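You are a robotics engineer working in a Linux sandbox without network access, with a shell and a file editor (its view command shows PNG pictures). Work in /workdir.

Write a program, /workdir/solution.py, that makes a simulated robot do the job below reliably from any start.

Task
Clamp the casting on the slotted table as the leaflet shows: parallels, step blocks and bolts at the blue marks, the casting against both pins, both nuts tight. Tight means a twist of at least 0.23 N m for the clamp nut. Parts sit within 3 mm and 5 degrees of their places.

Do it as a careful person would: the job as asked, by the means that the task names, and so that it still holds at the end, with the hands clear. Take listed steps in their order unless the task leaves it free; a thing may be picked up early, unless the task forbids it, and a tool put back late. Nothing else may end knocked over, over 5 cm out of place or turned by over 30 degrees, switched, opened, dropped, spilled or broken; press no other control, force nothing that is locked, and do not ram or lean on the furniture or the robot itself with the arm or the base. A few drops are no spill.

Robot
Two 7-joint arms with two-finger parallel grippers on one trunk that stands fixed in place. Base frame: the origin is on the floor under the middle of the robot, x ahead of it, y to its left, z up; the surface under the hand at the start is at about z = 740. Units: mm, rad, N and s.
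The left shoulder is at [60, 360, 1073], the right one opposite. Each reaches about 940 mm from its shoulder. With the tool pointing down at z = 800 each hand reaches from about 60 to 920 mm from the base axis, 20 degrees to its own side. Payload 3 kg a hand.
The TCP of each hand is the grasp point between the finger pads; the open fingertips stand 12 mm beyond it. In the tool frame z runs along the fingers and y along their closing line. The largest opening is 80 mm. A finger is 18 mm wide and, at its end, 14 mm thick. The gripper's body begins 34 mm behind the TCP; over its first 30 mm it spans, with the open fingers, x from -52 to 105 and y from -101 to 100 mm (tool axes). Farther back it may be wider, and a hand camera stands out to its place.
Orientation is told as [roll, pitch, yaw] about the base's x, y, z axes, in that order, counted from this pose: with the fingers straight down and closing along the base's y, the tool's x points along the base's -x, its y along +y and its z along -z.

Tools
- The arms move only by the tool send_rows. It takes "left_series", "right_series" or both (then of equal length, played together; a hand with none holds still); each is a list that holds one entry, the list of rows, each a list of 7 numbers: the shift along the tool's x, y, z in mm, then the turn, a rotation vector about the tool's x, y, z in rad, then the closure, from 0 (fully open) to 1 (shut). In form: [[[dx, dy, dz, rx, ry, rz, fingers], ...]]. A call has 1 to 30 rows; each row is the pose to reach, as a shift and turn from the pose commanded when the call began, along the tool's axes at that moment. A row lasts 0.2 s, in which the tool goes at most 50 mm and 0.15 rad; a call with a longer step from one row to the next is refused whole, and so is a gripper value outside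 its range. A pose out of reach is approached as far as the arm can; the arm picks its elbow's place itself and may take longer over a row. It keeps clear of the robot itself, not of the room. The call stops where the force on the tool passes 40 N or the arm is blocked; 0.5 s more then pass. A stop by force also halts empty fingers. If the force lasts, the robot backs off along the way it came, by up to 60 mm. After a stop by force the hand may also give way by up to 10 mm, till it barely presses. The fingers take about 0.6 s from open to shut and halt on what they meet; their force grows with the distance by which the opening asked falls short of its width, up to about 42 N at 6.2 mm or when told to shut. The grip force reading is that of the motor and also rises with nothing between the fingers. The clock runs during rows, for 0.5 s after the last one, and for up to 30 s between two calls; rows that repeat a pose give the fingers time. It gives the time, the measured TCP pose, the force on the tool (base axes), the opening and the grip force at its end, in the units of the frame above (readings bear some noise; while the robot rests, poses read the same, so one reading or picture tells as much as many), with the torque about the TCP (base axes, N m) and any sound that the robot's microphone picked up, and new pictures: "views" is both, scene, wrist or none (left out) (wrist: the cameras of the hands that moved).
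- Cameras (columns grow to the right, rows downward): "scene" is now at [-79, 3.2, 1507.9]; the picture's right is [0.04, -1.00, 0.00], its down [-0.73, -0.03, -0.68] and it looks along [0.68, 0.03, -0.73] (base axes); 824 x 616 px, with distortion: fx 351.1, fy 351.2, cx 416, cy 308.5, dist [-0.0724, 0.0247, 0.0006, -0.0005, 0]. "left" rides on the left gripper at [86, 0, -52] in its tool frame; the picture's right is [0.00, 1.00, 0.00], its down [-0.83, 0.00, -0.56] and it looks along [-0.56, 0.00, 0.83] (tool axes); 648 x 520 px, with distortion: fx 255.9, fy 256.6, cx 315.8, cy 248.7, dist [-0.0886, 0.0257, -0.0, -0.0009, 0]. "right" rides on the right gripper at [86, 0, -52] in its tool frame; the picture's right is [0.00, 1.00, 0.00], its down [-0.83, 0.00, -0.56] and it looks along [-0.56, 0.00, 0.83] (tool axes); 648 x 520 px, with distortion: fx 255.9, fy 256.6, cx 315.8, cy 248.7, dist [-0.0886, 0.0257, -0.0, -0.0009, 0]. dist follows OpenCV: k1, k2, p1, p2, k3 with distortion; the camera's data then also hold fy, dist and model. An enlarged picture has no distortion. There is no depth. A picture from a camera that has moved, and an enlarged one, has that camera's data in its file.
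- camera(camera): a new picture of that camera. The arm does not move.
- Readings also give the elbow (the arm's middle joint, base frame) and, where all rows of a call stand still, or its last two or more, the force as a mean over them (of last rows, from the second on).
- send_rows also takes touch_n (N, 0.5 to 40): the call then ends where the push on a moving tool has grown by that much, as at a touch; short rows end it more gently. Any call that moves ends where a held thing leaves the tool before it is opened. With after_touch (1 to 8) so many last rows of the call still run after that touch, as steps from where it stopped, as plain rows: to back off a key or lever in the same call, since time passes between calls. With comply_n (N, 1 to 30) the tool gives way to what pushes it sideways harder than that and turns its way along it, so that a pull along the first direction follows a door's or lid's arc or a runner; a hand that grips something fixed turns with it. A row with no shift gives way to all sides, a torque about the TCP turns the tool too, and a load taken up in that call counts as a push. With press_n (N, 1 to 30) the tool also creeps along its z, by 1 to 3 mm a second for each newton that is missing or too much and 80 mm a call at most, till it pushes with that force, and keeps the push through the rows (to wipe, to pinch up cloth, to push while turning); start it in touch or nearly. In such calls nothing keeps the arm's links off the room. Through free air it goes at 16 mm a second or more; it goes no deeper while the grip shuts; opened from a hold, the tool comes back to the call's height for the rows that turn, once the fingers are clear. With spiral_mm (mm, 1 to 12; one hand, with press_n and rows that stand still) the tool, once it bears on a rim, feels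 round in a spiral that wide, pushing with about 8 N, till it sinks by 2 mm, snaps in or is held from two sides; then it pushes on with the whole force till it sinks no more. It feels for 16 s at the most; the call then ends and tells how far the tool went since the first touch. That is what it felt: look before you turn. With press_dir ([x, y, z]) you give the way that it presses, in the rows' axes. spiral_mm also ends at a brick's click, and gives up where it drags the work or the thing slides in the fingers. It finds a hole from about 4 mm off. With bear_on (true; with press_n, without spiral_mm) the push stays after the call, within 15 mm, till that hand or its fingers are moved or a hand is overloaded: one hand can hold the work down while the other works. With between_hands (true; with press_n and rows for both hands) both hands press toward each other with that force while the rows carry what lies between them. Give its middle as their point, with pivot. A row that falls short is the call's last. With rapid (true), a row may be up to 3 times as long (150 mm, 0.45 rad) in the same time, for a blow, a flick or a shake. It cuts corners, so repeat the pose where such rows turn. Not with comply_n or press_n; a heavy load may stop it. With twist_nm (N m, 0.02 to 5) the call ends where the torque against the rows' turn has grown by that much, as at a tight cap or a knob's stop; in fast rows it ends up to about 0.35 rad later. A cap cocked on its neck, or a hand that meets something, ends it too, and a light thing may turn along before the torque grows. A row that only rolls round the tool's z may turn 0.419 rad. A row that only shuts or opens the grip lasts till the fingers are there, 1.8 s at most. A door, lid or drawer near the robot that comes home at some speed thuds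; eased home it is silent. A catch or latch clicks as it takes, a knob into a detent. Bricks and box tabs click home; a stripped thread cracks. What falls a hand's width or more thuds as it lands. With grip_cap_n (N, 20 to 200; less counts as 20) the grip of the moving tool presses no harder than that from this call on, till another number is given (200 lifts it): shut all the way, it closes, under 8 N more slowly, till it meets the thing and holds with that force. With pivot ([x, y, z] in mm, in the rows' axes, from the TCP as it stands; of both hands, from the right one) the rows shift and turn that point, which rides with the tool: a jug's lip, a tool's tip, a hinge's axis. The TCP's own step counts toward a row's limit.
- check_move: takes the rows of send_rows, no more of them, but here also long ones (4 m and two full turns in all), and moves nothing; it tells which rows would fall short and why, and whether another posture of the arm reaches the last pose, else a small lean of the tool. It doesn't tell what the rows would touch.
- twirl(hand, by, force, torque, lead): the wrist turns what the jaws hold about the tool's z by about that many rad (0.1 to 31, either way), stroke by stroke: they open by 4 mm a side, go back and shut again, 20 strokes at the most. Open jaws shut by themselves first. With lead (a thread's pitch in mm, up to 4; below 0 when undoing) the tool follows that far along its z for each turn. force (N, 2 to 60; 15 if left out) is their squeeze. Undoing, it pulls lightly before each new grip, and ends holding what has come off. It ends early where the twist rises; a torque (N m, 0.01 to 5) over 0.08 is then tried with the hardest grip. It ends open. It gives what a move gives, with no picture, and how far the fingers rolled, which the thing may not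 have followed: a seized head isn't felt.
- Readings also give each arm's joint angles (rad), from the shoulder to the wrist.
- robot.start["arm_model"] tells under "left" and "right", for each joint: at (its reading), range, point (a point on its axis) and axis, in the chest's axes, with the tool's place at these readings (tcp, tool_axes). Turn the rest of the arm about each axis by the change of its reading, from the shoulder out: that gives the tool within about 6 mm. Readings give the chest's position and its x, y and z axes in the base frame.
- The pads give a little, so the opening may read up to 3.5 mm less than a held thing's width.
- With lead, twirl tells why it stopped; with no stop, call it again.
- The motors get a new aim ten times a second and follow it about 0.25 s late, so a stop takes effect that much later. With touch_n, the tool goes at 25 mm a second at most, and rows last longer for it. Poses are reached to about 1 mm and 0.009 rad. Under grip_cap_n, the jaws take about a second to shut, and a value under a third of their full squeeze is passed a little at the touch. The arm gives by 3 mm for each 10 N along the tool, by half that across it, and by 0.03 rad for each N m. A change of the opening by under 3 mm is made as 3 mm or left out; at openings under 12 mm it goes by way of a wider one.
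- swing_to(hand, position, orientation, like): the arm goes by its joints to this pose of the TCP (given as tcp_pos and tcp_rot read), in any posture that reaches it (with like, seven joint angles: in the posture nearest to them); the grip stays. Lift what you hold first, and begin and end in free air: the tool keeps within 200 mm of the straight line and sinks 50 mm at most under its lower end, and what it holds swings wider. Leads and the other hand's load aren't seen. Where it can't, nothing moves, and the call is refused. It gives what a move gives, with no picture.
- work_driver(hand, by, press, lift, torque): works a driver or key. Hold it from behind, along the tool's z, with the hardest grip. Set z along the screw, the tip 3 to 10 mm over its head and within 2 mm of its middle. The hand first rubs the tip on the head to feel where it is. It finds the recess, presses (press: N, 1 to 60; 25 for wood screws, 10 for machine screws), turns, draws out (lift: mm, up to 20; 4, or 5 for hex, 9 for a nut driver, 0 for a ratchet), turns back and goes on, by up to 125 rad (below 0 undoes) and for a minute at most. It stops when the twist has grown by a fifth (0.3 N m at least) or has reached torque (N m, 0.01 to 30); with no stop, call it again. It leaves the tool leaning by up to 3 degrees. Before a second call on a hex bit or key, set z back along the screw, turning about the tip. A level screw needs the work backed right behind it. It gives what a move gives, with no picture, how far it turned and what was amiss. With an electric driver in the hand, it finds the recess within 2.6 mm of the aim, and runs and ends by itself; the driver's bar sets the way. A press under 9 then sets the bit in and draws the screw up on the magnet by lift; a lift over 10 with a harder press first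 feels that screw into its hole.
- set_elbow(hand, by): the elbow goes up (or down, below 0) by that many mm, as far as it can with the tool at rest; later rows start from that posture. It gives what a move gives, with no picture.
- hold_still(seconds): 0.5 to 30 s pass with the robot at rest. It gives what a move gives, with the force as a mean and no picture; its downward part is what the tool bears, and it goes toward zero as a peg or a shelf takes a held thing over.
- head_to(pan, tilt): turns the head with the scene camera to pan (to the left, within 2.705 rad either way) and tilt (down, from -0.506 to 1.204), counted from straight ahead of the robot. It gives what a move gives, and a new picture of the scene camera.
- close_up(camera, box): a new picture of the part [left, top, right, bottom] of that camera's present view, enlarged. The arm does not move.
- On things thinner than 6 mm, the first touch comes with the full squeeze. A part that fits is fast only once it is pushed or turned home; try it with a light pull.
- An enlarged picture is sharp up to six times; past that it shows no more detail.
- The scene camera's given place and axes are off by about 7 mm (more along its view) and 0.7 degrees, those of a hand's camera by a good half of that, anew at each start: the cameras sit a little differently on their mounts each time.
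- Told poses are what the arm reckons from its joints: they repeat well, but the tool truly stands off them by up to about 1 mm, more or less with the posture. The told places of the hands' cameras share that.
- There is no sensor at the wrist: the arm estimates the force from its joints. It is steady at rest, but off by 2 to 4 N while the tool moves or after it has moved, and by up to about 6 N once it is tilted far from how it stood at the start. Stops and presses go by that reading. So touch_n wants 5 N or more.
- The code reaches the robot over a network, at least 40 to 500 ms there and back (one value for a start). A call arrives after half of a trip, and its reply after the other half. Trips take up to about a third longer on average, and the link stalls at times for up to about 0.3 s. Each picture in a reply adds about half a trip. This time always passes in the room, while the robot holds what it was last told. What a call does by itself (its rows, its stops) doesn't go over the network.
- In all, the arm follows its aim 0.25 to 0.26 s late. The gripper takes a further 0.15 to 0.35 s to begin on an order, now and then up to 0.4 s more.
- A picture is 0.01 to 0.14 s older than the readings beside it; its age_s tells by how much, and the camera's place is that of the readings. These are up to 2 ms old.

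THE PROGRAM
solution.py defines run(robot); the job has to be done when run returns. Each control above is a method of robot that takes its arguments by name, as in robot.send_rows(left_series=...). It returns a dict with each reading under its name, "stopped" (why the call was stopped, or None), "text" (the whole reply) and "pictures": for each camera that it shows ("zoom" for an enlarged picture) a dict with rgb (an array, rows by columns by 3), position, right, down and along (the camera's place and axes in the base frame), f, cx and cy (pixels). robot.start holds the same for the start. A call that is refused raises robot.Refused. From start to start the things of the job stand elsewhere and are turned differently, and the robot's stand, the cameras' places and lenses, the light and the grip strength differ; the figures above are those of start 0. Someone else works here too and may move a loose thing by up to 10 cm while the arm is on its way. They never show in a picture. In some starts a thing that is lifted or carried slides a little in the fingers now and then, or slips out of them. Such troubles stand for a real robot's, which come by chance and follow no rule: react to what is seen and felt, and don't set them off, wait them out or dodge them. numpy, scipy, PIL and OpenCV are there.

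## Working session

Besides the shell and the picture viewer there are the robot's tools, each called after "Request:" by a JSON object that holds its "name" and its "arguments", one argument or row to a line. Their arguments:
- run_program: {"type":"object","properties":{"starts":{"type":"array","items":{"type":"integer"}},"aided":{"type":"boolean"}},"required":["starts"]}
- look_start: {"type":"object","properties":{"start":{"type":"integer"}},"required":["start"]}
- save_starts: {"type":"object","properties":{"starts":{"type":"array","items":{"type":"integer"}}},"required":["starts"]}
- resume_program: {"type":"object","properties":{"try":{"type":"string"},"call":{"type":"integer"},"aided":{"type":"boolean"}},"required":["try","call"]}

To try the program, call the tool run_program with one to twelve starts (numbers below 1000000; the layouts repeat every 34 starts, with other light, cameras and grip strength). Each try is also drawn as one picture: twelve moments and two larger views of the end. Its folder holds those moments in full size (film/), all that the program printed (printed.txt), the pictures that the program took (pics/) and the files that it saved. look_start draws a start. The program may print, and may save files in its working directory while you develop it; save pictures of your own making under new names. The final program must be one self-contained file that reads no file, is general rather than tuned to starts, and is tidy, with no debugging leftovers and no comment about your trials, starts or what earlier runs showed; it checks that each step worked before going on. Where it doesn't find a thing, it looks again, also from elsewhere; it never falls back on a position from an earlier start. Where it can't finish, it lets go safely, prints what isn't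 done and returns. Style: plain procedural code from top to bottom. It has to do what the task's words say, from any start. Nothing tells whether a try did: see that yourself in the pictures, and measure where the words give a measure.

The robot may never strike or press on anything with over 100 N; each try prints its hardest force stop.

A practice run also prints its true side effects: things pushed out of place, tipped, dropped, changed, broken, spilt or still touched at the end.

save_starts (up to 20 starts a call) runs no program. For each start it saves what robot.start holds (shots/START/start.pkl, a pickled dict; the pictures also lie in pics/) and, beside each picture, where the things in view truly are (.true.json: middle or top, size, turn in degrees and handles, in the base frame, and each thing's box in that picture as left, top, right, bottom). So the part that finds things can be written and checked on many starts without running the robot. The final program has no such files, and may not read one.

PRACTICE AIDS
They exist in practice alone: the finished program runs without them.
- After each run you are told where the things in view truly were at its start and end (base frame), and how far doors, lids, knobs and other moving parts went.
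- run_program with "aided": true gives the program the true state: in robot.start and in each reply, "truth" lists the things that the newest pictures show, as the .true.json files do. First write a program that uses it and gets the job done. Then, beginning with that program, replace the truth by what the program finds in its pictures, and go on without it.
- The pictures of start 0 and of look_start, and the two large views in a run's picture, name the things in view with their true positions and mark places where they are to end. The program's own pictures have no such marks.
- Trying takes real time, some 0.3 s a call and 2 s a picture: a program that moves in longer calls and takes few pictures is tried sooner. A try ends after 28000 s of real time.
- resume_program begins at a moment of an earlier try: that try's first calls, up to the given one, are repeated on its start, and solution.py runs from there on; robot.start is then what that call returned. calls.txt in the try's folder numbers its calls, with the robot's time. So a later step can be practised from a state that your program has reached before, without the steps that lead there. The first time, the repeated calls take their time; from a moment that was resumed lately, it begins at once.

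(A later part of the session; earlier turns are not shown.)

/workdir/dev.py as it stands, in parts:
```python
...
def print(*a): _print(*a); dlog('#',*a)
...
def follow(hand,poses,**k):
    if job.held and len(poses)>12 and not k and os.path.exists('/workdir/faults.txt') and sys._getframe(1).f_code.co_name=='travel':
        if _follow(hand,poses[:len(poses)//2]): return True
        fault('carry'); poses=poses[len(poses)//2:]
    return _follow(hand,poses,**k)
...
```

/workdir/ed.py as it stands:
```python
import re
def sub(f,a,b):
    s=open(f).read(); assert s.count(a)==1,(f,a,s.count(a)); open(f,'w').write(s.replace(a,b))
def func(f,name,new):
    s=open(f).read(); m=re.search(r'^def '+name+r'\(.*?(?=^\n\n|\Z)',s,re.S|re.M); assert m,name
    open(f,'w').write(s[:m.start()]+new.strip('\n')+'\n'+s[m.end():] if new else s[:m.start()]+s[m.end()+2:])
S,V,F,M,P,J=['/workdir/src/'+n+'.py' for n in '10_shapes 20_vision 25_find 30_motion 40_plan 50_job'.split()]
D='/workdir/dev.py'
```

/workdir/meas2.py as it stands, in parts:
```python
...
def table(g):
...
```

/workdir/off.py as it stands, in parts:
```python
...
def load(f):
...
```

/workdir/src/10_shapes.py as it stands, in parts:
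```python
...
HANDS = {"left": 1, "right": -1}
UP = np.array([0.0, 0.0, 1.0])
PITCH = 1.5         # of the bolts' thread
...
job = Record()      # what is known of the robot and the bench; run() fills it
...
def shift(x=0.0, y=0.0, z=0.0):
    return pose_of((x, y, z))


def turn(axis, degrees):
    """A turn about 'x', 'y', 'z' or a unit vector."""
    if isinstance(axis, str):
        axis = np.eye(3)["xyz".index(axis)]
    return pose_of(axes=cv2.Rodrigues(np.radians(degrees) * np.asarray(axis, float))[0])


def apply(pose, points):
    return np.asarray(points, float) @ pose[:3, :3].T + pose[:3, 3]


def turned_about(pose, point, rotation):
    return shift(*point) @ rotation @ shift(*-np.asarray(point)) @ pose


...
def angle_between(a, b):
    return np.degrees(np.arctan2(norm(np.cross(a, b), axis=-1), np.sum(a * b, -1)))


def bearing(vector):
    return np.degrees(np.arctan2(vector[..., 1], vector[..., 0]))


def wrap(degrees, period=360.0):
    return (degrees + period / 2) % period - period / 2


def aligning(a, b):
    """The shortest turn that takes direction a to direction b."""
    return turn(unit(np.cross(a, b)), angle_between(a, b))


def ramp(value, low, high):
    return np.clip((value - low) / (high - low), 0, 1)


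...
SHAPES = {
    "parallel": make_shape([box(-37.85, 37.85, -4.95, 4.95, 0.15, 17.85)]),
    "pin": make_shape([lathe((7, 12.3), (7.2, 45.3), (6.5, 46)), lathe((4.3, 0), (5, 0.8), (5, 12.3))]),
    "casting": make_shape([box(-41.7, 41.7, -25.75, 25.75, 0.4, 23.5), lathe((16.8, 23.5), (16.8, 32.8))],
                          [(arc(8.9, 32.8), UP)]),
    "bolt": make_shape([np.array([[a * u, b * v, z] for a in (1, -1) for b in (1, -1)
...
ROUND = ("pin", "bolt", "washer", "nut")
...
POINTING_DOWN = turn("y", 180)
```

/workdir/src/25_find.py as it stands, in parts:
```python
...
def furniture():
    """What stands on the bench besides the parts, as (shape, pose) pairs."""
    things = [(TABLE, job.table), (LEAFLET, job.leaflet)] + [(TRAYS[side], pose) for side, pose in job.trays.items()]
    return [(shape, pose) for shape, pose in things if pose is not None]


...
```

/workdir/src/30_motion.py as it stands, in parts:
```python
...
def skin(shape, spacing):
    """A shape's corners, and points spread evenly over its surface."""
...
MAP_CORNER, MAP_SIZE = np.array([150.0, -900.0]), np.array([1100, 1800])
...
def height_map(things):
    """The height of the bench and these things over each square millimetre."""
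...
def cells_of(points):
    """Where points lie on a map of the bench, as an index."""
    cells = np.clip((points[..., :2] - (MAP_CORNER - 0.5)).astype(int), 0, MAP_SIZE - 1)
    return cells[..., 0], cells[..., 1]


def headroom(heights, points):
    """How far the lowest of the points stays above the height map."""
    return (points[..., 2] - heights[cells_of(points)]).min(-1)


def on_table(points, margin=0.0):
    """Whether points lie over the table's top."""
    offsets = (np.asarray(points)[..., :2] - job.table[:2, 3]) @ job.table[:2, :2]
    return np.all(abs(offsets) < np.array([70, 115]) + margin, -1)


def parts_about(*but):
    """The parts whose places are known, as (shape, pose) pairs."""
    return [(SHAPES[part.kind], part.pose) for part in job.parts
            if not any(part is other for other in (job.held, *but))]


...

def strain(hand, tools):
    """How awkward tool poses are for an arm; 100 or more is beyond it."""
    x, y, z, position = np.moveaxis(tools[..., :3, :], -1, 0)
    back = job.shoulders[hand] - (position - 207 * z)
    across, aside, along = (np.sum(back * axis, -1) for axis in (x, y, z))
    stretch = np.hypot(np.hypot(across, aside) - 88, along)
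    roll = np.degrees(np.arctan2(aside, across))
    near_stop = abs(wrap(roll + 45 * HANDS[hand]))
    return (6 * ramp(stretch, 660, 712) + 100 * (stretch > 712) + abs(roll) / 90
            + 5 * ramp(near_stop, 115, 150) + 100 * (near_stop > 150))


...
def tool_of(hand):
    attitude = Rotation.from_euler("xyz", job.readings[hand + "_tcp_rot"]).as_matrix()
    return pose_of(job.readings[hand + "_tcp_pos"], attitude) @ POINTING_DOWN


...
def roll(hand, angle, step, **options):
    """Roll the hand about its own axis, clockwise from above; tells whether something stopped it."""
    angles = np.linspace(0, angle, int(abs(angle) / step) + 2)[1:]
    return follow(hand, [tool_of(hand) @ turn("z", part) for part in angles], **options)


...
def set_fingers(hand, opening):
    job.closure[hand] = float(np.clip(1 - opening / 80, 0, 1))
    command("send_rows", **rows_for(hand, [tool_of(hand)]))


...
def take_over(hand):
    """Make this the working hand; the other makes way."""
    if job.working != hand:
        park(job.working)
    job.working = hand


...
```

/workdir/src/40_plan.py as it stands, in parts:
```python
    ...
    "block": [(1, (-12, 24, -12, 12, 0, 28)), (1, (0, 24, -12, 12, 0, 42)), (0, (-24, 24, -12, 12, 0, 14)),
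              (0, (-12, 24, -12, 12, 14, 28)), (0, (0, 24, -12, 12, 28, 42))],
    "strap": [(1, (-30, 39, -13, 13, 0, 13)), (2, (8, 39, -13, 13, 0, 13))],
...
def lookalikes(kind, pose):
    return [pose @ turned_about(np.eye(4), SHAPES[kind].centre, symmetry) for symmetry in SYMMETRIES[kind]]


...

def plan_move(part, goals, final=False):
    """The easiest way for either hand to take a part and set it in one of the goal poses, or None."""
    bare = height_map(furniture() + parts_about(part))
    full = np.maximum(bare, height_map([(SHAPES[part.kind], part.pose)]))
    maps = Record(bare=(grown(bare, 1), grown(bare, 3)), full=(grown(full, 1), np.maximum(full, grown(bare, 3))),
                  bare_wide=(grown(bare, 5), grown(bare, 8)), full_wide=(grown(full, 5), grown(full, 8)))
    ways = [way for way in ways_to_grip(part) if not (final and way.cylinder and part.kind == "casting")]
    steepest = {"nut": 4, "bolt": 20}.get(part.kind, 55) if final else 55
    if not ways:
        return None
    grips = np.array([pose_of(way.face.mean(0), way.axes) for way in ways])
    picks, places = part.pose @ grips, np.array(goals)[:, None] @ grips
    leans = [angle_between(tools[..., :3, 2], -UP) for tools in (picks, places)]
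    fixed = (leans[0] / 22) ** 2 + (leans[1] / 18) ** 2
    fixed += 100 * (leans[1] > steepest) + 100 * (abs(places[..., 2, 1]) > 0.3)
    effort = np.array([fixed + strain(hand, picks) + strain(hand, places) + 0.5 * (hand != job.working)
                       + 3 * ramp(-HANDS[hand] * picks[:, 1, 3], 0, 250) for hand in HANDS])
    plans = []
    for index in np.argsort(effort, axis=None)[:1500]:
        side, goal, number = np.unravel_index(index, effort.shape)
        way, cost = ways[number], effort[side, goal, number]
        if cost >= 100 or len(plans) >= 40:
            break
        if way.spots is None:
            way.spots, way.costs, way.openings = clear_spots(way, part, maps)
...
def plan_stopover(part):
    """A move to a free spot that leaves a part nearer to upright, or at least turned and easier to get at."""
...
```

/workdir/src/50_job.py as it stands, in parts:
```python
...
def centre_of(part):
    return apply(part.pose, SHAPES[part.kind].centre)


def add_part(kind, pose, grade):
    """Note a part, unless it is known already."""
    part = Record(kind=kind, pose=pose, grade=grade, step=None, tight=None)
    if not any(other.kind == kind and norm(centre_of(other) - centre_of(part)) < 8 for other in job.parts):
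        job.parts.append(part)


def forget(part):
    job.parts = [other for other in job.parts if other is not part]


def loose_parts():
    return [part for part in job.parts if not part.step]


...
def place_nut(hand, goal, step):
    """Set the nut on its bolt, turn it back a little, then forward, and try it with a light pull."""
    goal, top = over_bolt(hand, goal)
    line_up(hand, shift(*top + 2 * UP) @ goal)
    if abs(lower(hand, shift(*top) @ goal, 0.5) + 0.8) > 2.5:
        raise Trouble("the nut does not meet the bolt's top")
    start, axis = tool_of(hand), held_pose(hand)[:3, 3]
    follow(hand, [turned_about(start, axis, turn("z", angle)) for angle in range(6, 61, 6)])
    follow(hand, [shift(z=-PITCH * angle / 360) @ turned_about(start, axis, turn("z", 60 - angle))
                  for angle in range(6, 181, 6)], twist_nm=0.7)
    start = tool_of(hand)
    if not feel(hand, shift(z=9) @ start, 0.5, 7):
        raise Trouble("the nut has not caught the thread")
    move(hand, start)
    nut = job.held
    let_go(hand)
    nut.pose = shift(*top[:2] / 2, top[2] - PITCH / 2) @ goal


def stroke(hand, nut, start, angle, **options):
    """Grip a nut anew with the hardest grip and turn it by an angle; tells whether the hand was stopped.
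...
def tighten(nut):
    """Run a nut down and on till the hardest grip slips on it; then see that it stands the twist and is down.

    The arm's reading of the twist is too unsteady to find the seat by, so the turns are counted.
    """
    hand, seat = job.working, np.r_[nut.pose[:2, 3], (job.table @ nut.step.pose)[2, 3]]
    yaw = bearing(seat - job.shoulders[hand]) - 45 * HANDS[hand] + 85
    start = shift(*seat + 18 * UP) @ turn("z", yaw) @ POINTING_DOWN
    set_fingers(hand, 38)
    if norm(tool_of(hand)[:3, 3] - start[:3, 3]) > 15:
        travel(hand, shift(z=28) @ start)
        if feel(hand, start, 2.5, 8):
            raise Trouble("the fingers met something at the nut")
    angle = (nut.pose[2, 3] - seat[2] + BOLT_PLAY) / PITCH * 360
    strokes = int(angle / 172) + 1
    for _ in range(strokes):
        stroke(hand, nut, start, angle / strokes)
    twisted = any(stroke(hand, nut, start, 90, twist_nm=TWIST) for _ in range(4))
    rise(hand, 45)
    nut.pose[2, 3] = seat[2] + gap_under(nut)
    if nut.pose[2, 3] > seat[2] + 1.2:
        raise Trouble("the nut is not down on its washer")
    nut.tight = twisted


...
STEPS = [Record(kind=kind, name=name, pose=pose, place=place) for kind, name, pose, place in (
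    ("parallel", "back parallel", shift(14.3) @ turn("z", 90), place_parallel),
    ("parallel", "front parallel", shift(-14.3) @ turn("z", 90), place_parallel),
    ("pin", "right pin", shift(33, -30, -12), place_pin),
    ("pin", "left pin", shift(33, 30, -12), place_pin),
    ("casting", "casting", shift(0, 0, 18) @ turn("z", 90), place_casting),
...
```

View /workdir/m.png

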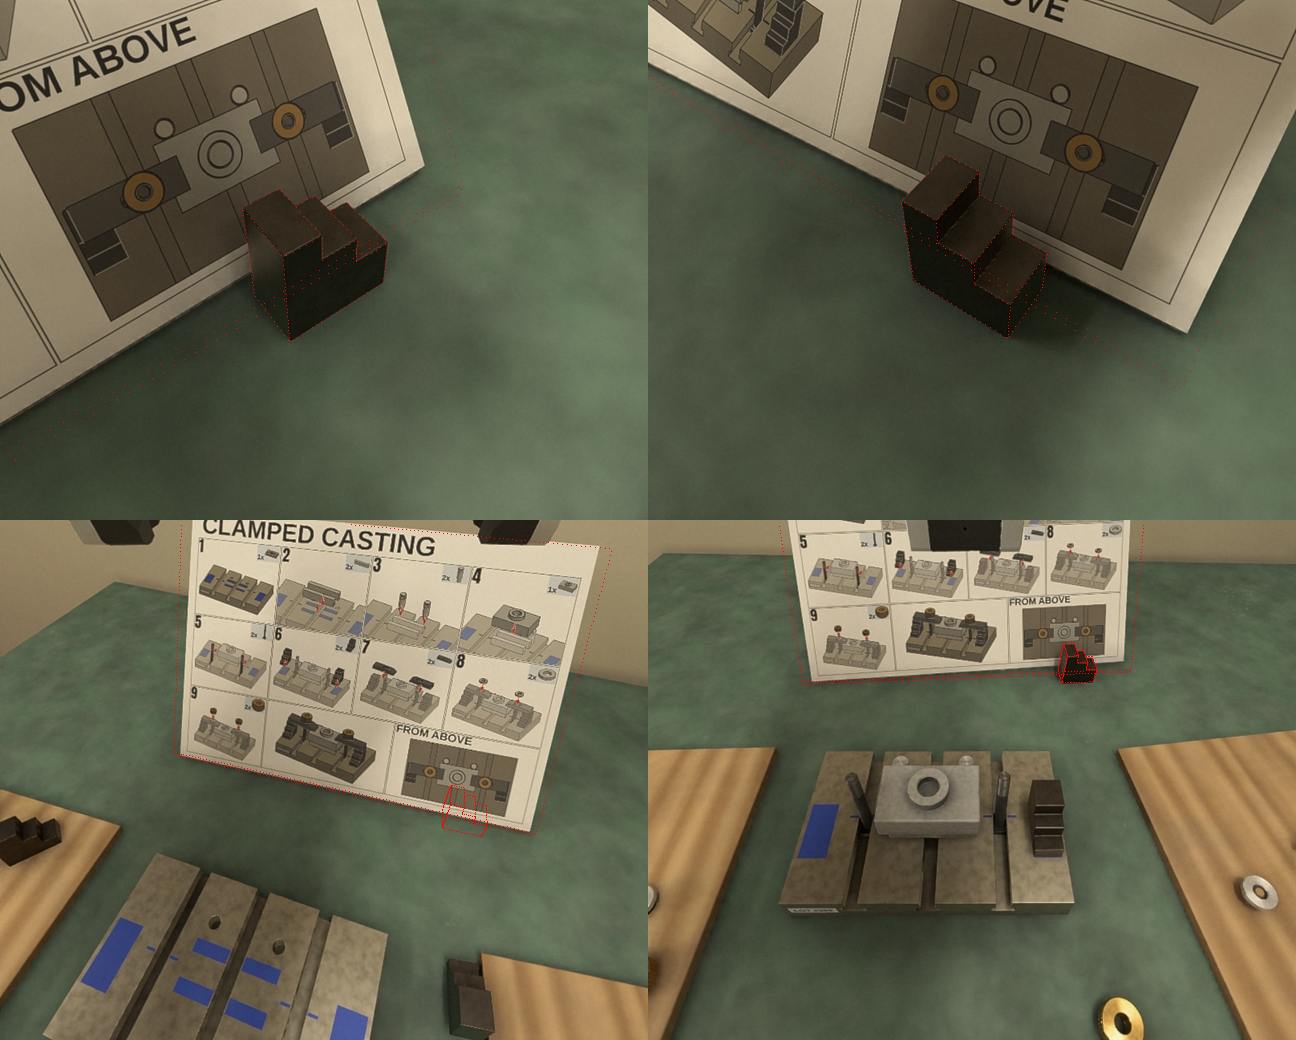

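```bash
cd /workdir && cat t15.py | head -50; python3 - <<'E'
import json,glob,numpy as np
R=[]
for s in range(17):
    d=json.load(open(sorted(glob.glob(f'/workdir/shots/{s}/pics/*scene*.true.json'))[0])); d=d if isinstance(d,list) else d['things']
    R+=[[*t['centre'][:2],t['yaw']] for t in d if t['name']=='slotted table']
R+=[[658,-34,-76],[654,-1,-93],[644,47,-112],[777,-14,-115],[711,140,-84],[643,-70,-88],[692,25,-110]]
R=np.array(R); print(len(R),np.sort(R,0).T, R.mean(0),R.std(0))
E
```

```text
from off import *
# re-run the first two surveys of each run from scratch
for r in sorted(sum([glob.glob(f'runs/{r}*') for r in sys.argv[1:]],[])):
    fs=[f for f in sorted(glob.glob(r+'/d*stock.pkl'))[:2]]; parts=[]; bench=np.zeros(MAP_SIZE,np.uint8); T={}; t0=time.time()
    for f in fs:
        d,V=load(f); job.parts=parts; job.bench=bench; note_bench(V); take_stock(V); parts=job.parts
        for t in V[-1].truth+V[0].truth:
            if t['name'] in NAMES and t['name']!='slotted table': T[t['name'],tuple(t['centre'])]=t
    out=[]
    for p in parts:
        o=[k for k in T if NAMES[k[0]]==p.kind and norm(centre_of(p)-k[1])<6]
        if o: T.pop(o[0]); out.append(f'{p.kind}{p.grade:.2f}')
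        else: out.append(f'GHOST {p.kind}{p.grade:.2f}{centre_of(p).round()}')
    xs,ys=np.nonzero(bench); print(r[5:],f'{time.time()-t0:.0f}s',' '.join(out),'MISSED',list(T),xs.min()+150,xs.max()+150,ys.min()-900,ys.max()-900)
24 [[ 583.  584.  615.  618.  621.  629.  636.  643.  644.  654.  654.  658.
   673.  677.  683.  686.  692.  693.  709.  711.  728.  738.  759.  777.]
 [ -88.  -87.  -84.  -70.  -34.  -19.  -14.  -13.  -10.   -1.    1.   16.
    20.   25.   26.   40.   47.   52.   57.   73.   74.   99.  100.  140.]
 [-115. -114. -114. -112. -110. -106. -103. -102. -101. -100.  -99.  -94.
   -93.  -90.  -88.  -85.  -85.  -84.  -83.  -80.  -77.  -76.  -76.  -71.]] [669.375       14.58333333 -94.08333333] [50.01650769 59.8866406  13.41304299]
```

```bash
cd /workdir && python3 - <<'E'
from ed import *
sub(P,'''              (0, (-12, 24, -12, 12, 14, 28)), (0, (0, 24, -12, 12, 28, 42))],''','''              (0, (-12, 24, -12, 12, 14, 28)), (0, (0, 24, -12, 12, 28, 42)), (2, (0, 24, -12, 12, 0, 42)),
              (2, (-12, 0, -12, 12, 0, 28)), (2, (-24, -12, -12, 12, 0, 14))],''')
E
cat > mc.py <<'E'
from off import *
import off
off.within_reach=lambda h,s:True
REST={'parallel':[('x',0),('x',90),('x',90)],'casting':[('x',0),('x',90),('x',180),('y',90)],'block':[('x',0),('x',90),('x',-90),('y',90),('y',131)],
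'strap':[('x',0),('x',180),('x',90),('x',-90)],'pin':[('x',90),('x',90),('x',180)],'bolt':[('x',92.8)],'washer':[('x',0)],'nut':[('x',0),('x',180),('x',90)]}
FS=[sorted(glob.glob(r+'/d*_sits.pkl'))[0] for r in sorted(glob.glob('runs/02[4-7]_*'))]
def scene(seed):
    rng=np.random.default_rng(seed); f=FS[rng.integers(len(FS))]; load(f)
    k=rng.integers(len(STEPS)); step=STEPS[k]
    loose=[p for p in job.parts if not on_table(centre_of(p))]; job.parts=[]
    for s in STEPS[:k]: job.parts.append(Record(kind=s.kind,pose=job.table@s.pose,grade=.9,step=s,tight=None))
    for s in STEPS[k+1:]:
        p=next((p for p in loose if p.kind==s.kind),None)
        if p is not None: loose=[q for q in loose if q is not p]; job.parts.append(p)
    H=height_map(furniture()+parts_about()); sh=SHAPES[step.kind]; pts=skin(sh,3.0)
    while True:
        way=REST[step.kind][rng.integers(len(REST[step.kind]))]
        yaw=rng.uniform(0,360)
        if rng.random()<.4: yaw=bearing([job.table,job.leaflet][rng.integers(2)][:3,0])+90*rng.integers(4)
        att=turn('z',yaw)@turn(*way)@shift(*-sh.centre)
        xy=job.table[:2,3]+rng.normal(0,1,2)*[110,200]
        if not job.bench[cells_of(xy)]: continue
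        z=H[cells_of(xy)]; pose=shift(*xy,z-apply(att,sh.corners)[:,2].min()+.1)@att
        if headroom(H,apply(pose,pts))<-.3 or z>830: continue
        touch=False
        if rng.random()<.7:
            d=apply(turn('z',rng.uniform(0,360)),[1,0,0])
            for i in range(150):
                q=shift(*d)@pose
                if headroom(H,apply(q,pts))<-.3: touch=True; break
                c=apply(q,sh.centre)
                if abs(H[cells_of(c)]-z)>1 or not job.bench[cells_of(c)]: break
                pose=q
            if not touch: continue
        break
    add_part(step.kind,pose,.9)
    return step,job.parts[-1],way,touch,f
def solve(step,part):
    out=[]
    for i in range(7):
        spare=shift(z=2.5*(step.kind=='washer'))
        if plan_move(part,lookalikes(step.kind,spare@job.table@step.pose),final=True): return 'OK',i
        try: p=plan_stopover(part)
        except Trouble: return 'FAIL',i
        pose=p.goal; ups=np.vstack([pose[:3,:3].T,-pose[:3,:3].T]); up=max(ups,key=lambda a:a[2]); c=apply(pose,SHAPES[part.kind].centre)
        if not(part.kind in ROUND and abs(pose[2,2])<.7): pose=turned_about(pose,c,aligning(up,UP))
        part.pose=shift(z=apply(p.goal,SHAPES[part.kind].corners)[:,2].min()-apply(pose,SHAPES[part.kind].corners)[:,2].min())@pose
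    return 'LOOP',i
if __name__=='__main__':
  for seed in eval(sys.argv[1]):
    t0=time.time(); step,part,way,touch,f=scene(seed); c=centre_of(part); rel=inv(job.table)@part.pose
    print(*solve(step,part),seed,step.name,way,'touch'*touch,'T',apply(inv(job.table),c).round(),round(bearing(rel[:3,0])),'L',apply(inv(job.leaflet),c)[:2].round(),c[:2].round(),f'{time.time()-t0:.0f}s',flush=True)
E
(timeout 560 python3 mc.py "range(0,1000,2)" > o1.txt 2>&1 &) ; timeout 560 python3 mc.py "range(1,1000,2)" > o2.txt 2>&1; cat o1.txt o2.txt | cut -d' ' -f1,2 | sort | uniq -c; cat o1.txt o2.txt | grep -v ^OK | cut -c1-150
```

```text
     52 FAIL 0
    157 OK 0
    113 OK 1
     45 OK 2
     18 OK 3
      6 OK 4
FAIL 0 36 right pin ('x', 90) touch T [181. -47. -24.] -42 L [-23.   8.] [867. -18.] 2s
FAIL 0 40 right strap ('x', 180)  T [  78. -161.  -25.] 90 L [ -67. -154.] [ 771. -173.] 5s
FAIL 0 48 left bolt ('x', 92.8)  T [157.  18. -25.] -151 L [-63. -13.] [841. -56.] 3s
FAIL 0 62 left strap ('x', 90) touch T [-77. -73. -19.] 90 L [-321.  -90.] [582. -14.] 6s
FAIL 0 84 right strap ('x', -90) touch T [ 96.  53. -19.] 123 L [-147.  -29.] [753.  62.] 3s
FAIL 0 98 left nut ('x', 90) touch T [ 82.  54. -17.] -71 L [-119.   -0.] [835.  -3.] 5s
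FAIL 0 102 right pin ('x', 90) touch T [219.  35. -25.] 10 L [-11. -33.] [895.  26.] 1s
FAIL 0 120 left washer ('x', 0) touch T [ 26. -75.   3.] -90 L [-174. -150.] [685. -91.] 9s
FAIL 0 130 right bolt ('x', 92.8) touch T [-83.  11. -25.] 169 L [-324.   45.] [539.  27.] 13s
FAIL 0 140 right strap ('x', 0)  T [   1. -132.  -25.] -180 L [-310. -159.] [597. -76.] 7s
FAIL 0 144 right washer ('x', 0) touch T [  5. 128. -30.] 3 L [-154.   53.] [750. 102.] 8s
FAIL 0 170 right washer ('x', 0)  T [308. 302. -29.] -15 L [ 95. 294.] [923. 354.] 3s
FAIL 0 182 right pin ('x', 90) touch T [ 106. -219.  -13.] -90 L [-203. -227.] [ 685. -160.] 10s
FAIL 0 188 front parallel ('x', 90) touch T [205.  -5. -27.] -114 L [-32. -69.] [872.  -9.] 2s
FAIL 0 192 left strap ('x', 180)  T [-101.  -79.  -25.] 89 L [-308.  -94.] [513. -26.] 7s
FAIL 0 198 right washer ('x', 0) touch T [ 83. -38. -29.] 95 L [-120.   24.] [768. -17.] 10s
FAIL 0 236 left washer ('x', 0) touch T [254.  -5. -29.] 123 L [-15. -46.] [870.  26.] 2s
FAIL 0 244 front parallel ('x', 90) touch T [217.  82. -27.] 103 L [-29. 159.] [815.  59.] 5s
FAIL 0 272 right bolt ('x', 92.8)  T [119. 121. -25.] 145 L [-80.  59.] [910.  -3.] 2s
FAIL 0 278 right strap ('x', -90) touch T [ 84. -69. -19.] -100 L [-194.  -76.] [691.  -7.] 6s
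FAIL 0 318 left nut ('x', 90) touch T [ 84. 119. -18.] -156 L [-113.   72.] [875.   6.] 2s
FAIL 0 320 left washer ('x', 0) touch T [188. -80. -30.] -168 L [ -16. -187.] [ 831. -163.] 7s
FAIL 0 322 casting ('x', 180) touch T [114. -82. -16.] -59 L [-167. -124.] [ 845. -195.] 5s
FAIL 0 324 left pin ('x', 90)  T [218. 155. -24.] 11 L [-21. 118.] [862. 190.] 3s
FAIL 0 330 left nut ('x', 90)  T [ 93.  54. -18.] 11 L [-162.   42.] [722. 112.] 8s
FAIL 0 338 right washer ('x', 0)  T [ 257. -107.  -29.] -15 L [ -32. -146.] [855. -75.] 5s
FAIL 0 340 left washer ('x', 0) touch T [ -76. -204.  -29.] -172 L [-293. -233.] [ 589. -157.] 9s
FAIL 0 17 left washer ('x', 0) touch T [ 83.  40. -29.] -80 L [-155.   45.] [708.  24.] 11s
FAIL 0 71 left pin ('x', 90)  T [173. -10. -25.] -122 L [-32. -54.] [877. -19.] 1s
FAIL 0 83 casting ('x', 180) touch T [ 97.  84. -16.] 90 L [-134.   85.] [729.  64.] 15s
FAIL 0 121 left strap ('x', 180) touch T [178.  86. -25.] -78 L [-42. 148.] [805. 202.] 4s
FAIL 0 131 left strap ('x', 180) touch T [ 90. -78. -25.] 101 L [-190.  -87.] [696. -19.] 6s
FAIL 0 145 left strap ('x', 0)  T [-57.  15.   6.] -90 L [-317.   32.] [566.  99.] 7s
FAIL 0 199 right strap ('x', -90) touch T [186.  40. -19.] 10 L [-42. -22.] [864.  39.] 2s
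FAIL 0 207 casting ('x', 90) touch T [145. 342.  -6.] 180 L [ 33. 250.] [998. 200.] 2s
FAIL 0 223 right nut ('x', 0)  T [-33. -67.   8.] 90 L [-268.  -77.] [680. -67.] 12s
FAIL 0 247 right washer ('x', 0)  T [  21. -128.  -30.] -76 L [-189. -201.] [ 659. -137.] 8s
FAIL 0 271 right washer ('x', 0) touch T [ 159. -170.  -29.] 74 L [-16. -99.] [ 842. -198.] 9s
FAIL 0 283 right washer ('x', 0) touch T [ 84. -32. -29.] -6 L [-131.  -71.] [ 773. -112.] 8s
FAIL 0 289 left washer ('x', 0) touch T [153. 248. -29.] 71 L [-16. 125.] [875. 224.] 6s
FAIL 0 299 right strap ('x', 180) touch T [-25. 193. -14.] -90 L [-236.  179.] [590. 245.] 7s
FAIL 0 301 right bolt ('x', 92.8) touch T [-81. -55. -25.] -1 L [-328.  -35.] [515. -51.] 15s
FAIL 0 311 right pin ('x', 90)  T [  33. -131.  -24.] -105 L [-226. -159.] [ 714. -152.] 10s
FAIL 0 331 left bolt ('x', 92.8) touch T [114.  84. -25.] -90 L [-100.   27.] [894. -37.] 2s
FAIL 0 333 right nut ('x', 180)  T [31. 68.  8.] -136 L [-141.  -11.] [749.  37.] 11s
FAIL 0 351 left strap ('x', 90)  T [-47.  23.  13.] 100 L [-276.   97.] [608.  23.] 7s
FAIL 0 355 left pin ('x', 90) touch T [ 84. 188. -24.] -88 L [-146.  176.] [736. 245.] 8s
FAIL 0 357 casting ('x', 0) touch T [347. -94. -15.] 69 L [  22. -265.] [ 934. -165.] 3s
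FAIL 0 361 left bolt ('x', 92.8) touch T [ 238. -127.  -25.] -141 L [ -32. -147.] [ 828. -169.] 8s
FAIL 0 379 left strap ('x', 90) touch T [-85.  69. -19.] 78 L [-343.   30.] [488. 152.] 6s
FAIL 0 399 right strap ('x', -90) touch T [ 44. -41.  13.] -106 L [-161.   -7.] [ 692. -113.] 5s
FAIL 0 429 left step block ('y', 131)  T [161. -88.  -0.] 86 L [-128. -149.] [ 888. -216.] 2s
```

```bash
cd /workdir && python3 - <<'E'
from ed import *
sub(M,'''def strain(hand, tools):
    """How awkward tool poses are for an arm; 100 or more is beyond it."""
    x, y, z, position = np.moveaxis(tools[..., :3, :], -1, 0)
    back = job.shoulders[hand] - (position - 207 * z)
    across, aside, along = (np.sum(back * axis, -1) for axis in (x, y, z))
    stretch = np.hypot(np.hypot(across, aside) - 88, along)
    roll = np.degrees(np.arctan2(aside, across))
    near_stop = abs(wrap(roll + 45 * HANDS[hand]))
    return (6 * ramp(stretch, 660, 712) + 100 * (stretch > 712) + abs(roll) / 90
''','''def posture(hand, tools):
    """For tool poses: how far the wrist is from the shoulder, and how far the hand is twisted on it."""
    x, y, z, position = np.moveaxis(tools[..., :3, :], -1, 0)
    back = job.shoulders[hand] - (position - 207 * z)
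    across, aside, along = (np.sum(back * axis, -1) for axis in (x, y, z))
    return np.hypot(np.hypot(across, aside) - 88, along), np.degrees(np.arctan2(aside, across))


def strain(hand, tools):
    """How awkward tool poses are for an arm; 100 or more is beyond it."""
    stretch, twist = posture(hand, tools)
    near_stop = abs(wrap(twist + 45 * HANDS[hand]))
    return (6 * ramp(stretch, 660, 712) + 100 * (stretch > 712) + abs(twist) / 90
''')
sub(M,'''    """Roll the hand about its own axis, clockwise from above; tells whether something stopped it."""
    angles = np.linspace(0, angle, int(abs(angle) / step) + 2)[1:]
    return follow(hand, [tool_of(hand) @ turn("z", part) for part in angles], **options)
''','''    """Turn the hand clockwise about the vertical between its pads; tells whether something stopped it."""
    tool = tool_of(hand)
    axis, step = (tool[:3, 2], step) if angle_between(tool[:3, 2], -UP) < 2.5 else (-UP, 8)
    angles = np.linspace(0, angle, int(abs(angle) / step) + 2)[1:]
    return follow(hand, [turned_about(tool, apply(tool, 7 * UP), turn(axis, part)) for part in angles], **options)
''')
sub(P,'''def plan_move(part''','''def on_nut(hand, seat, lean, angle):
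    """The tool's pose on a seated nut, leaning away from the shoulder and then turned back by an angle."""
    yaw = bearing(seat - job.shoulders[hand]) - 45 * HANDS[hand] * (lean == 0)
    return shift(*seat + 11 * UP) @ turn("z", yaw + angle) @ turn("y", -lean) @ POINTING_DOWN @ shift(z=-7)


def lean_for_nut(hand, seat):
    """The least lean of the hand with which an arm reaches a nut all through a stroke."""
    return next((lean for lean in (0, 5, 10, 15, 20) if posture(hand, on_nut(hand, seat, lean, 50))[0] < 704), 25)


def plan_move(part''')
sub(P,'''    steepest = {"nut": 4, "bolt": 20}.get(part.kind, 55) if final else 55
    if not ways:''','''    if not ways:''')
sub(P,'''    leans = [angle_between''','''    steepest, stations = 20 if final and part.kind == "bolt" else 55, [places]
    if final and part.kind == "nut":
        seat = goals[0][:3, 3]
        steepest = 4 + min(lean_for_nut(hand, seat) for hand in HANDS)
        stations = [turned_about(places, seat, turn("z", angle)) for angle in (50, -50)]
    leans = [angle_between''')
sub(P,'''    effort = np.array([fixed + strain(hand, picks) + strain(hand, places) + 0.5 * (hand != job.working)
                       + 3 * ramp(-HANDS[hand] * picks[:, 1, 3], 0, 250) for hand in HANDS])''','''    effort = np.array([fixed + strain(hand, picks) + strain(hand, np.array(stations)).max(0)
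                       + 0.5 * (hand != job.working) + 3 * ramp(-HANDS[hand] * picks[:, 1, 3], 0, 250)
                       for hand in HANDS])''')
sub(J,'''for angle in range(6, 61, 6)])
    follow(hand, [shift(z=-PITCH * angle / 360) @ turned_about(start, axis, turn("z", 60 - angle))
                  for angle in range(6, 181, 6)], twist_nm=0.7)''','''for angle in range(5, 51, 5)])
    follow(hand, [shift(z=-PITCH * angle / 360) @ turned_about(start, axis, turn("z", 50 - angle))
                  for angle in range(5, 101, 5)], twist_nm=0.7)''')
sub(J,'''top[2] - PITCH / 2) @ goal''','''top[2] - PITCH / 4) @ goal''')
sub(J,'''    hand, seat = job.working, np.r_[nut.pose[:2, 3], (job.table @ nut.step.pose)[2, 3]]
    yaw = bearing(seat - job.shoulders[hand]) - 45 * HANDS[hand] + 85
    start = shift(*seat + 18 * UP) @ turn("z", yaw) @ POINTING_DOWN
    set_fingers(hand, 38)
''','''    seat = np.r_[nut.pose[:2, 3], (job.table @ nut.step.pose)[2, 3]]
    hand = min(HANDS, key=lambda hand: lean_for_nut(hand, seat) + (hand != job.working))
    lean = lean_for_nut(hand, seat)
    sweep = 100 if lean else 172
    start = on_nut(hand, seat, lean, sweep / 2)
    take_over(hand)
    set_fingers(hand, 38)
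''')
sub(J,'''int(angle / 172) + 1''','''int(angle / sweep) + 1''')
E
cat > mc2.py <<'E'
from mc import *
import json
# whole layouts (first full stock of a run) moved as if the robot stood elsewhere
RUNS={}
for r in sorted(glob.glob('runs/02[1-7]_*')):
    fs=sorted(glob.glob(r+'/d*_stock.pkl'))
    if len(fs)>2: RUNS[int(r.split('start')[1])%34]=fs[2]
for seed in eval(sys.argv[1]):
    rng=np.random.default_rng(seed); k=list(RUNS)[seed%len(RUNS)]; load(RUNS[k]); t0=time.time()
    if job.leaflet is None: continue
    c=job.table[:3,3].copy(); x=rng.choice([rng.uniform(740,810),rng.uniform(540,600)],p=[.8,.2])
    G=shift(x,rng.normal(10,60),0)@turn('z',rng.normal(0,8)-bearing(job.leaflet[:3,0]))@shift(-c[0],-c[1],0)
    job.table=G@job.table; job.leaflet=G@job.leaflet; job.trays={s:G@p for s,p in job.trays.items()}
    for p in job.parts: p.pose=G@p.pose
    cells=np.argwhere(job.bench)[::50]; pts=apply(G,np.c_[cells+MAP_CORNER,np.zeros(len(cells))]); job.bench=np.zeros(MAP_SIZE,np.uint8); job.bench[cells_of(pts)]=1
    cv2.fillConvexPoly(job.bench, cv2.convexHull(cv2.findNonZero(job.bench)), 1); out=[]
    for step in STEPS:
        o=[p for p in loose_parts() if p.kind==step.kind]
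        if o:
            part=max(o,key=lambda p:p.pose[1,3]*(np.sign(step.pose[1,3]) or -1)); c=centre_of(part); r,n=solve(step,part)
            if r!='OK': out.append(f'{r}{n} {step.name} {c.round()} tilt{angle_between(part.pose[:3,2],UP):.0f} g{part.grade:.2f}')
            forget(part)
        job.parts.append(Record(kind=step.kind,pose=job.table@step.pose,grade=.9,step=step,tight=None))
    print(seed,k,job.table[:2,3].round(),round(bearing(job.table[:3,0])),[min(lean_for_nut(h,(job.table@s.pose)[:3,3]) for h in HANDS) for s in STEPS[-2:]],out,f'{time.time()-t0:.0f}s',flush=True)
E
(timeout 570 python3 mc2.py "range(0,1000,2)" > o1.txt 2>&1 &) ; timeout 570 python3 mc2.py "range(1,1000,2)" > o2.txt 2>&1; cat o1.txt o2.txt | cut -c1-330
```

```text
0 12 [785.  16.] -16 [0, 5] ['FAIL0 right pin [1089. -156.  758.] tilt75 g0.40'] 16s
2 6 [ 558. -136.] 9 [0, 0] [] 15s
4 1 [571.  50.] -2 [0, 0] ['FAIL0 right washer [ 411. -261.  759.] tilt0 g0.47'] 23s
6 3 [778.   2.] 9 [0, 0] [] 11s
8 10 [763. -11.] -22 [0, 0] ['FAIL0 casting [999. 251. 768.] tilt0 g0.87', 'FAIL0 left step block [952. 100. 773.] tilt0 g0.73', 'FAIL0 left strap [890. 259. 766.] tilt0 g0.81'] 17s
10 17 [552.  26.] 14 [0, 0] ['FAIL0 right washer [ 450. -297.  756.] tilt7 g0.50'] 27s
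12 19 [758.  53.] -11 [0, 0] ['FAIL0 front parallel [ 974. -228.  749.] tilt0 g0.72'] 15s
14 13 [ 798. -165.] -2 [0, 0] ['FAIL0 casting [1016.  136.  768.] tilt0 g0.78', 'FAIL0 left step block [945.  10. 773.] tilt0 g0.87', 'FAIL0 left strap [912. 177. 766.] tilt0 g0.81'] 19s
16 8 [780.  72.] -9 [0, 0] ['FAIL0 back parallel [ 942. -252.  749.] tilt0 g0.80'] 15s
18 14 [768. -56.] -3 [0, 5] ['FAIL0 front parallel [ 988. -314.  746.] tilt86 g0.87', 'FAIL0 right washer [ 762. -421.  756.] tilt7 g0.47'] 24s
20 12 [760.  29.] -8 [0, 0] ['FAIL0 right pin [1084. -102.  758.] tilt75 g0.40'] 16s
22 6 [766. -27.] 7 [0, 0] ['FAIL0 front parallel [ 950. -315.  762.] tilt7 g0.79'] 11s
24 1 [763.  -1.] 9 [0, 0] ['FAIL0 back parallel [ 921. -394.  756.] tilt13 g0.89', 'FAIL0 right washer [ 662. -336.  759.] tilt0 g0.47'] 20s
26 3 [774. 104.] 12 [0, 0] ['FAIL0 back parallel [ 931. -291.  761.] tilt0 g0.84'] 14s
28 10 [800. -21.] -1 [0, 10] ['FAIL0 left step block [936. 150. 773.] tilt0 g0.73'] 13s
30 17 [757.  -3.] 14 [0, 0] ['FAIL0 right washer [ 652. -325.  756.] tilt7 g0.50'] 27s
32 19 [751.  49.] -29 [0, 0] [] 14s
34 13 [740.  39.] 6 [0, 0] [] 13s
36 8 [564.  -4.] -15 [0, 0] [] 16s
38 14 [774.  18.] -17 [0, 0] ['FAIL0 right washer [ 681. -334.  756.] tilt7 g0.47'] 24s
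40 12 [582.  56.] -20 [0, 0] ['FAIL0 right pin [ 873. -137.  758.] tilt75 g0.40'] 18s
42 6 [566.  66.] -21 [0, 0] [] 15s
44 1 [749.  78.] 18 [0, 0] ['FAIL0 back parallel [ 968. -284.  756.] tilt13 g0.89', 'FAIL0 right washer [ 703. -268.  759.] tilt0 g0.47'] 20s
46 3 [803.  54.] -8 [15, 0] ['FAIL0 casting [963. 261. 763.] tilt10 g0.78'] 13s
48 10 [767.  94.] -2 [0, 0] [] 11s
50 17 [795. -73.] 30 [5, 0] ['FAIL0 back parallel [ 946. -407.  761.] tilt0 g0.91', 'FAIL0 front parallel [1035. -405.  758.] tilt15 g0.85', 'FAIL0 right step block [ 938. -322.  769.] tilt0 g0.52', 'FAIL0 right strap [ 886. -416.  766.] tilt0 g0.74', 'FAIL0 right washer [ 781. -412.  756.] tilt7 g0.50'] 24s
52 19 [783.   4.] -21 [0, 5] ['FAIL0 front parallel [ 946. -312.  749.] tilt0 g0.72', 'LOOP6 left strap [757. 384. 766.] tilt0 g0.79'] 17s
54 13 [756. 115.] -3 [0, 0] ['FAIL0 casting [980. 411. 768.] tilt0 g0.78'] 13s
56 8 [541.  63.] -21 [0, 0] [] 16s
58 14 [762. -74.] -25 [0, 5] ['FAIL0 right washer [ 619. -409.  756.] tilt7 g0.47'] 29s
60 12 [763. -65.] -22 [0, 10] ['FAIL0 right pin [1048. -268.  758.] tilt75 g0.40'] 17s
62 6 [783. -16.] -12 [0, 5] ['FAIL0 casting [947. 294. 756.] tilt0 g0.87'] 15s
1 16 [776. -68.] -2 [0, 5] ['FAIL0 front parallel [ 964. -361.  746.] tilt84 g0.63'] 13s
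3 9 [554. -24.] 3 [0, 0] [] 17s
5 2 [796.  35.] -1 [10, 0] ['FAIL0 back parallel [1021. -341.  755.] tilt10 g0.77', 'FAIL0 front parallel [ 936. -335.  761.] tilt0 g0.93'] 16s
7 7 [784. -43.] 12 [0, 0] [] 20s
9 11 [801.  49.] 11 [20, 0] ['FAIL0 back parallel [ 977. -305.  761.] tilt0 g0.84', 'FAIL0 right step block [ 953. -174.  773.] tilt0 g0.87', 'FAIL0 right strap [ 866. -281.  766.] tilt0 g0.76'] 14s
11 18 [749. -21.] -12 [0, 0] [] 13s
13 4 [591.  14.] -2 [0, 0] [] 18s
15 5 [788. -46.] -8 [0, 15] ['FAIL0 back parallel [ 937. -490.  761.] tilt0 g0.80', 'LOOP6 casting [868. 377. 765.] tilt0 g0.81', 'FAIL0 right step block [ 985. -346.  773.] tilt0 g0.84', 'FAIL0 left step block [966. 240. 768.] tilt16 g0.71'] 23s
17 0 [799. -66.] -10 [0, 20] ['FAIL0 casting [1088.  251.  762.] tilt8 g0.78', 'FAIL0 left strap [940. 229. 766.] tilt0 g0.79'] 18s
19 15 [769. -27.] 0 [0, 0] [] 14s
21 16 [795. 111.] -10 [0, 0] ['FAIL0 front parallel [ 942. -204.  746.] tilt84 g0.63'] 16s
23 9 [ 789. -129.] 10 [0, 0] ['FAIL0 back parallel [ 952. -494.  749.] tilt0 g0.80', 'FAIL0 right bolt [1146. -757.  752.] tilt91 g0.42'] 13s
25 2 [ 751. -127.] -10 [0, 0] [] 14s
27 7 [789. -55.] 23 [5, 5] ['FAIL0 front parallel [ 965. -374.  749.] tilt0 g0.90'] 21s
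29 11 [744.  -0.] 2 [0, 0] [] 14s
31 18 [803. -48.] -4 [0, 15] ['FAIL0 back parallel [ 947. -457.  745.] tilt90 g0.81', 'FAIL0 left step block [954. 227. 773.] tilt0 g0.60'] 15s
33 4 [574.  13.] -25 [0, 0] [] 20s
35 5 [568.  54.] 1 [0, 0] [] 25s
37 0 [789.  50.] 13 [15, 0] ['FAIL0 back parallel [ 941. -321.  756.] tilt11 g0.88', 'LOOP6 right strap [ 783. -283.  766.] tilt0 g0.78'] 17s
39 15 [775. -42.] -14 [0, 10] ['FAIL0 left step block [947. 165. 773.] tilt0 g0.63'] 17s
41 16 [807.  40.] -20 [5, 10] ['FAIL0 front parallel [ 896. -296.  746.] tilt84 g0.63', 'LOOP6 left strap [790. 355. 766.] tilt0 g0.83'] 18s
43 9 [786. -45.] -10 [0, 10] ['FAIL0 right bolt [ 914. -755.  752.] tilt91 g0.42'] 13s
45 2 [780.  61.] -11 [5, 0] ['FAIL0 back parallel [ 934. -349.  755.] tilt10 g0.77'] 12s
47 7 [ 792. -106.] 5 [0, 0] ['FAIL0 casting [947. 303. 763.] tilt8 g0.78', 'FAIL0 left strap [860. 214. 766.] tilt0 g0.82'] 21s
49 11 [765. -81.] 3 [0, 0] [] 10s
51 18 [806.  85.] -12 [10, 0] ['FAIL0 casting [953. 464. 768.] tilt0 g0.79', 'FAIL0 left step block [997. 334. 773.] tilt0 g0.60', 'FAIL0 left strap [866. 421. 766.] tilt0 g0.79'] 15s
53 4 [741. -46.] -21 [0, 0] [] 14s
55 5 [798.  97.] -21 [0, 0] ['FAIL0 casting [972. 491. 765.] tilt11 g0.81', 'FAIL0 left step block [1036.  335.  768.] tilt16 g0.71', 'FAIL0 left strap [893. 420. 766.] tilt0 g0.79'] 21s
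57 0 [568.  90.] 7 [0, 0] [] 17s
59 15 [781.   9.] -13 [0, 0] ['FAIL0 left step block [947. 222. 773.] tilt0 g0.63'] 18s
61 16 [766. -53.] -1 [0, 0] ['FAIL0 front parallel [ 960. -342.  746.] tilt84 g0.63'] 13s
63 9 [779.   5.] 16 [5, 0] ['FAIL0 back parallel [ 982. -339.  749.] tilt0 g0.80', 'FAIL0 right bolt [1204. -579.  752.] tilt91 g0.42'] 16s
65 2 [743. 170.] 0 [0, 0] ['FAIL0 back parallel [ 973. -202.  755.] tilt10 g0.77'] 13s
67 7 [769. -13.] 27 [5, 0] ['FAIL0 front parallel [ 970. -316.  749.] tilt0 g0.90'] 23s
```

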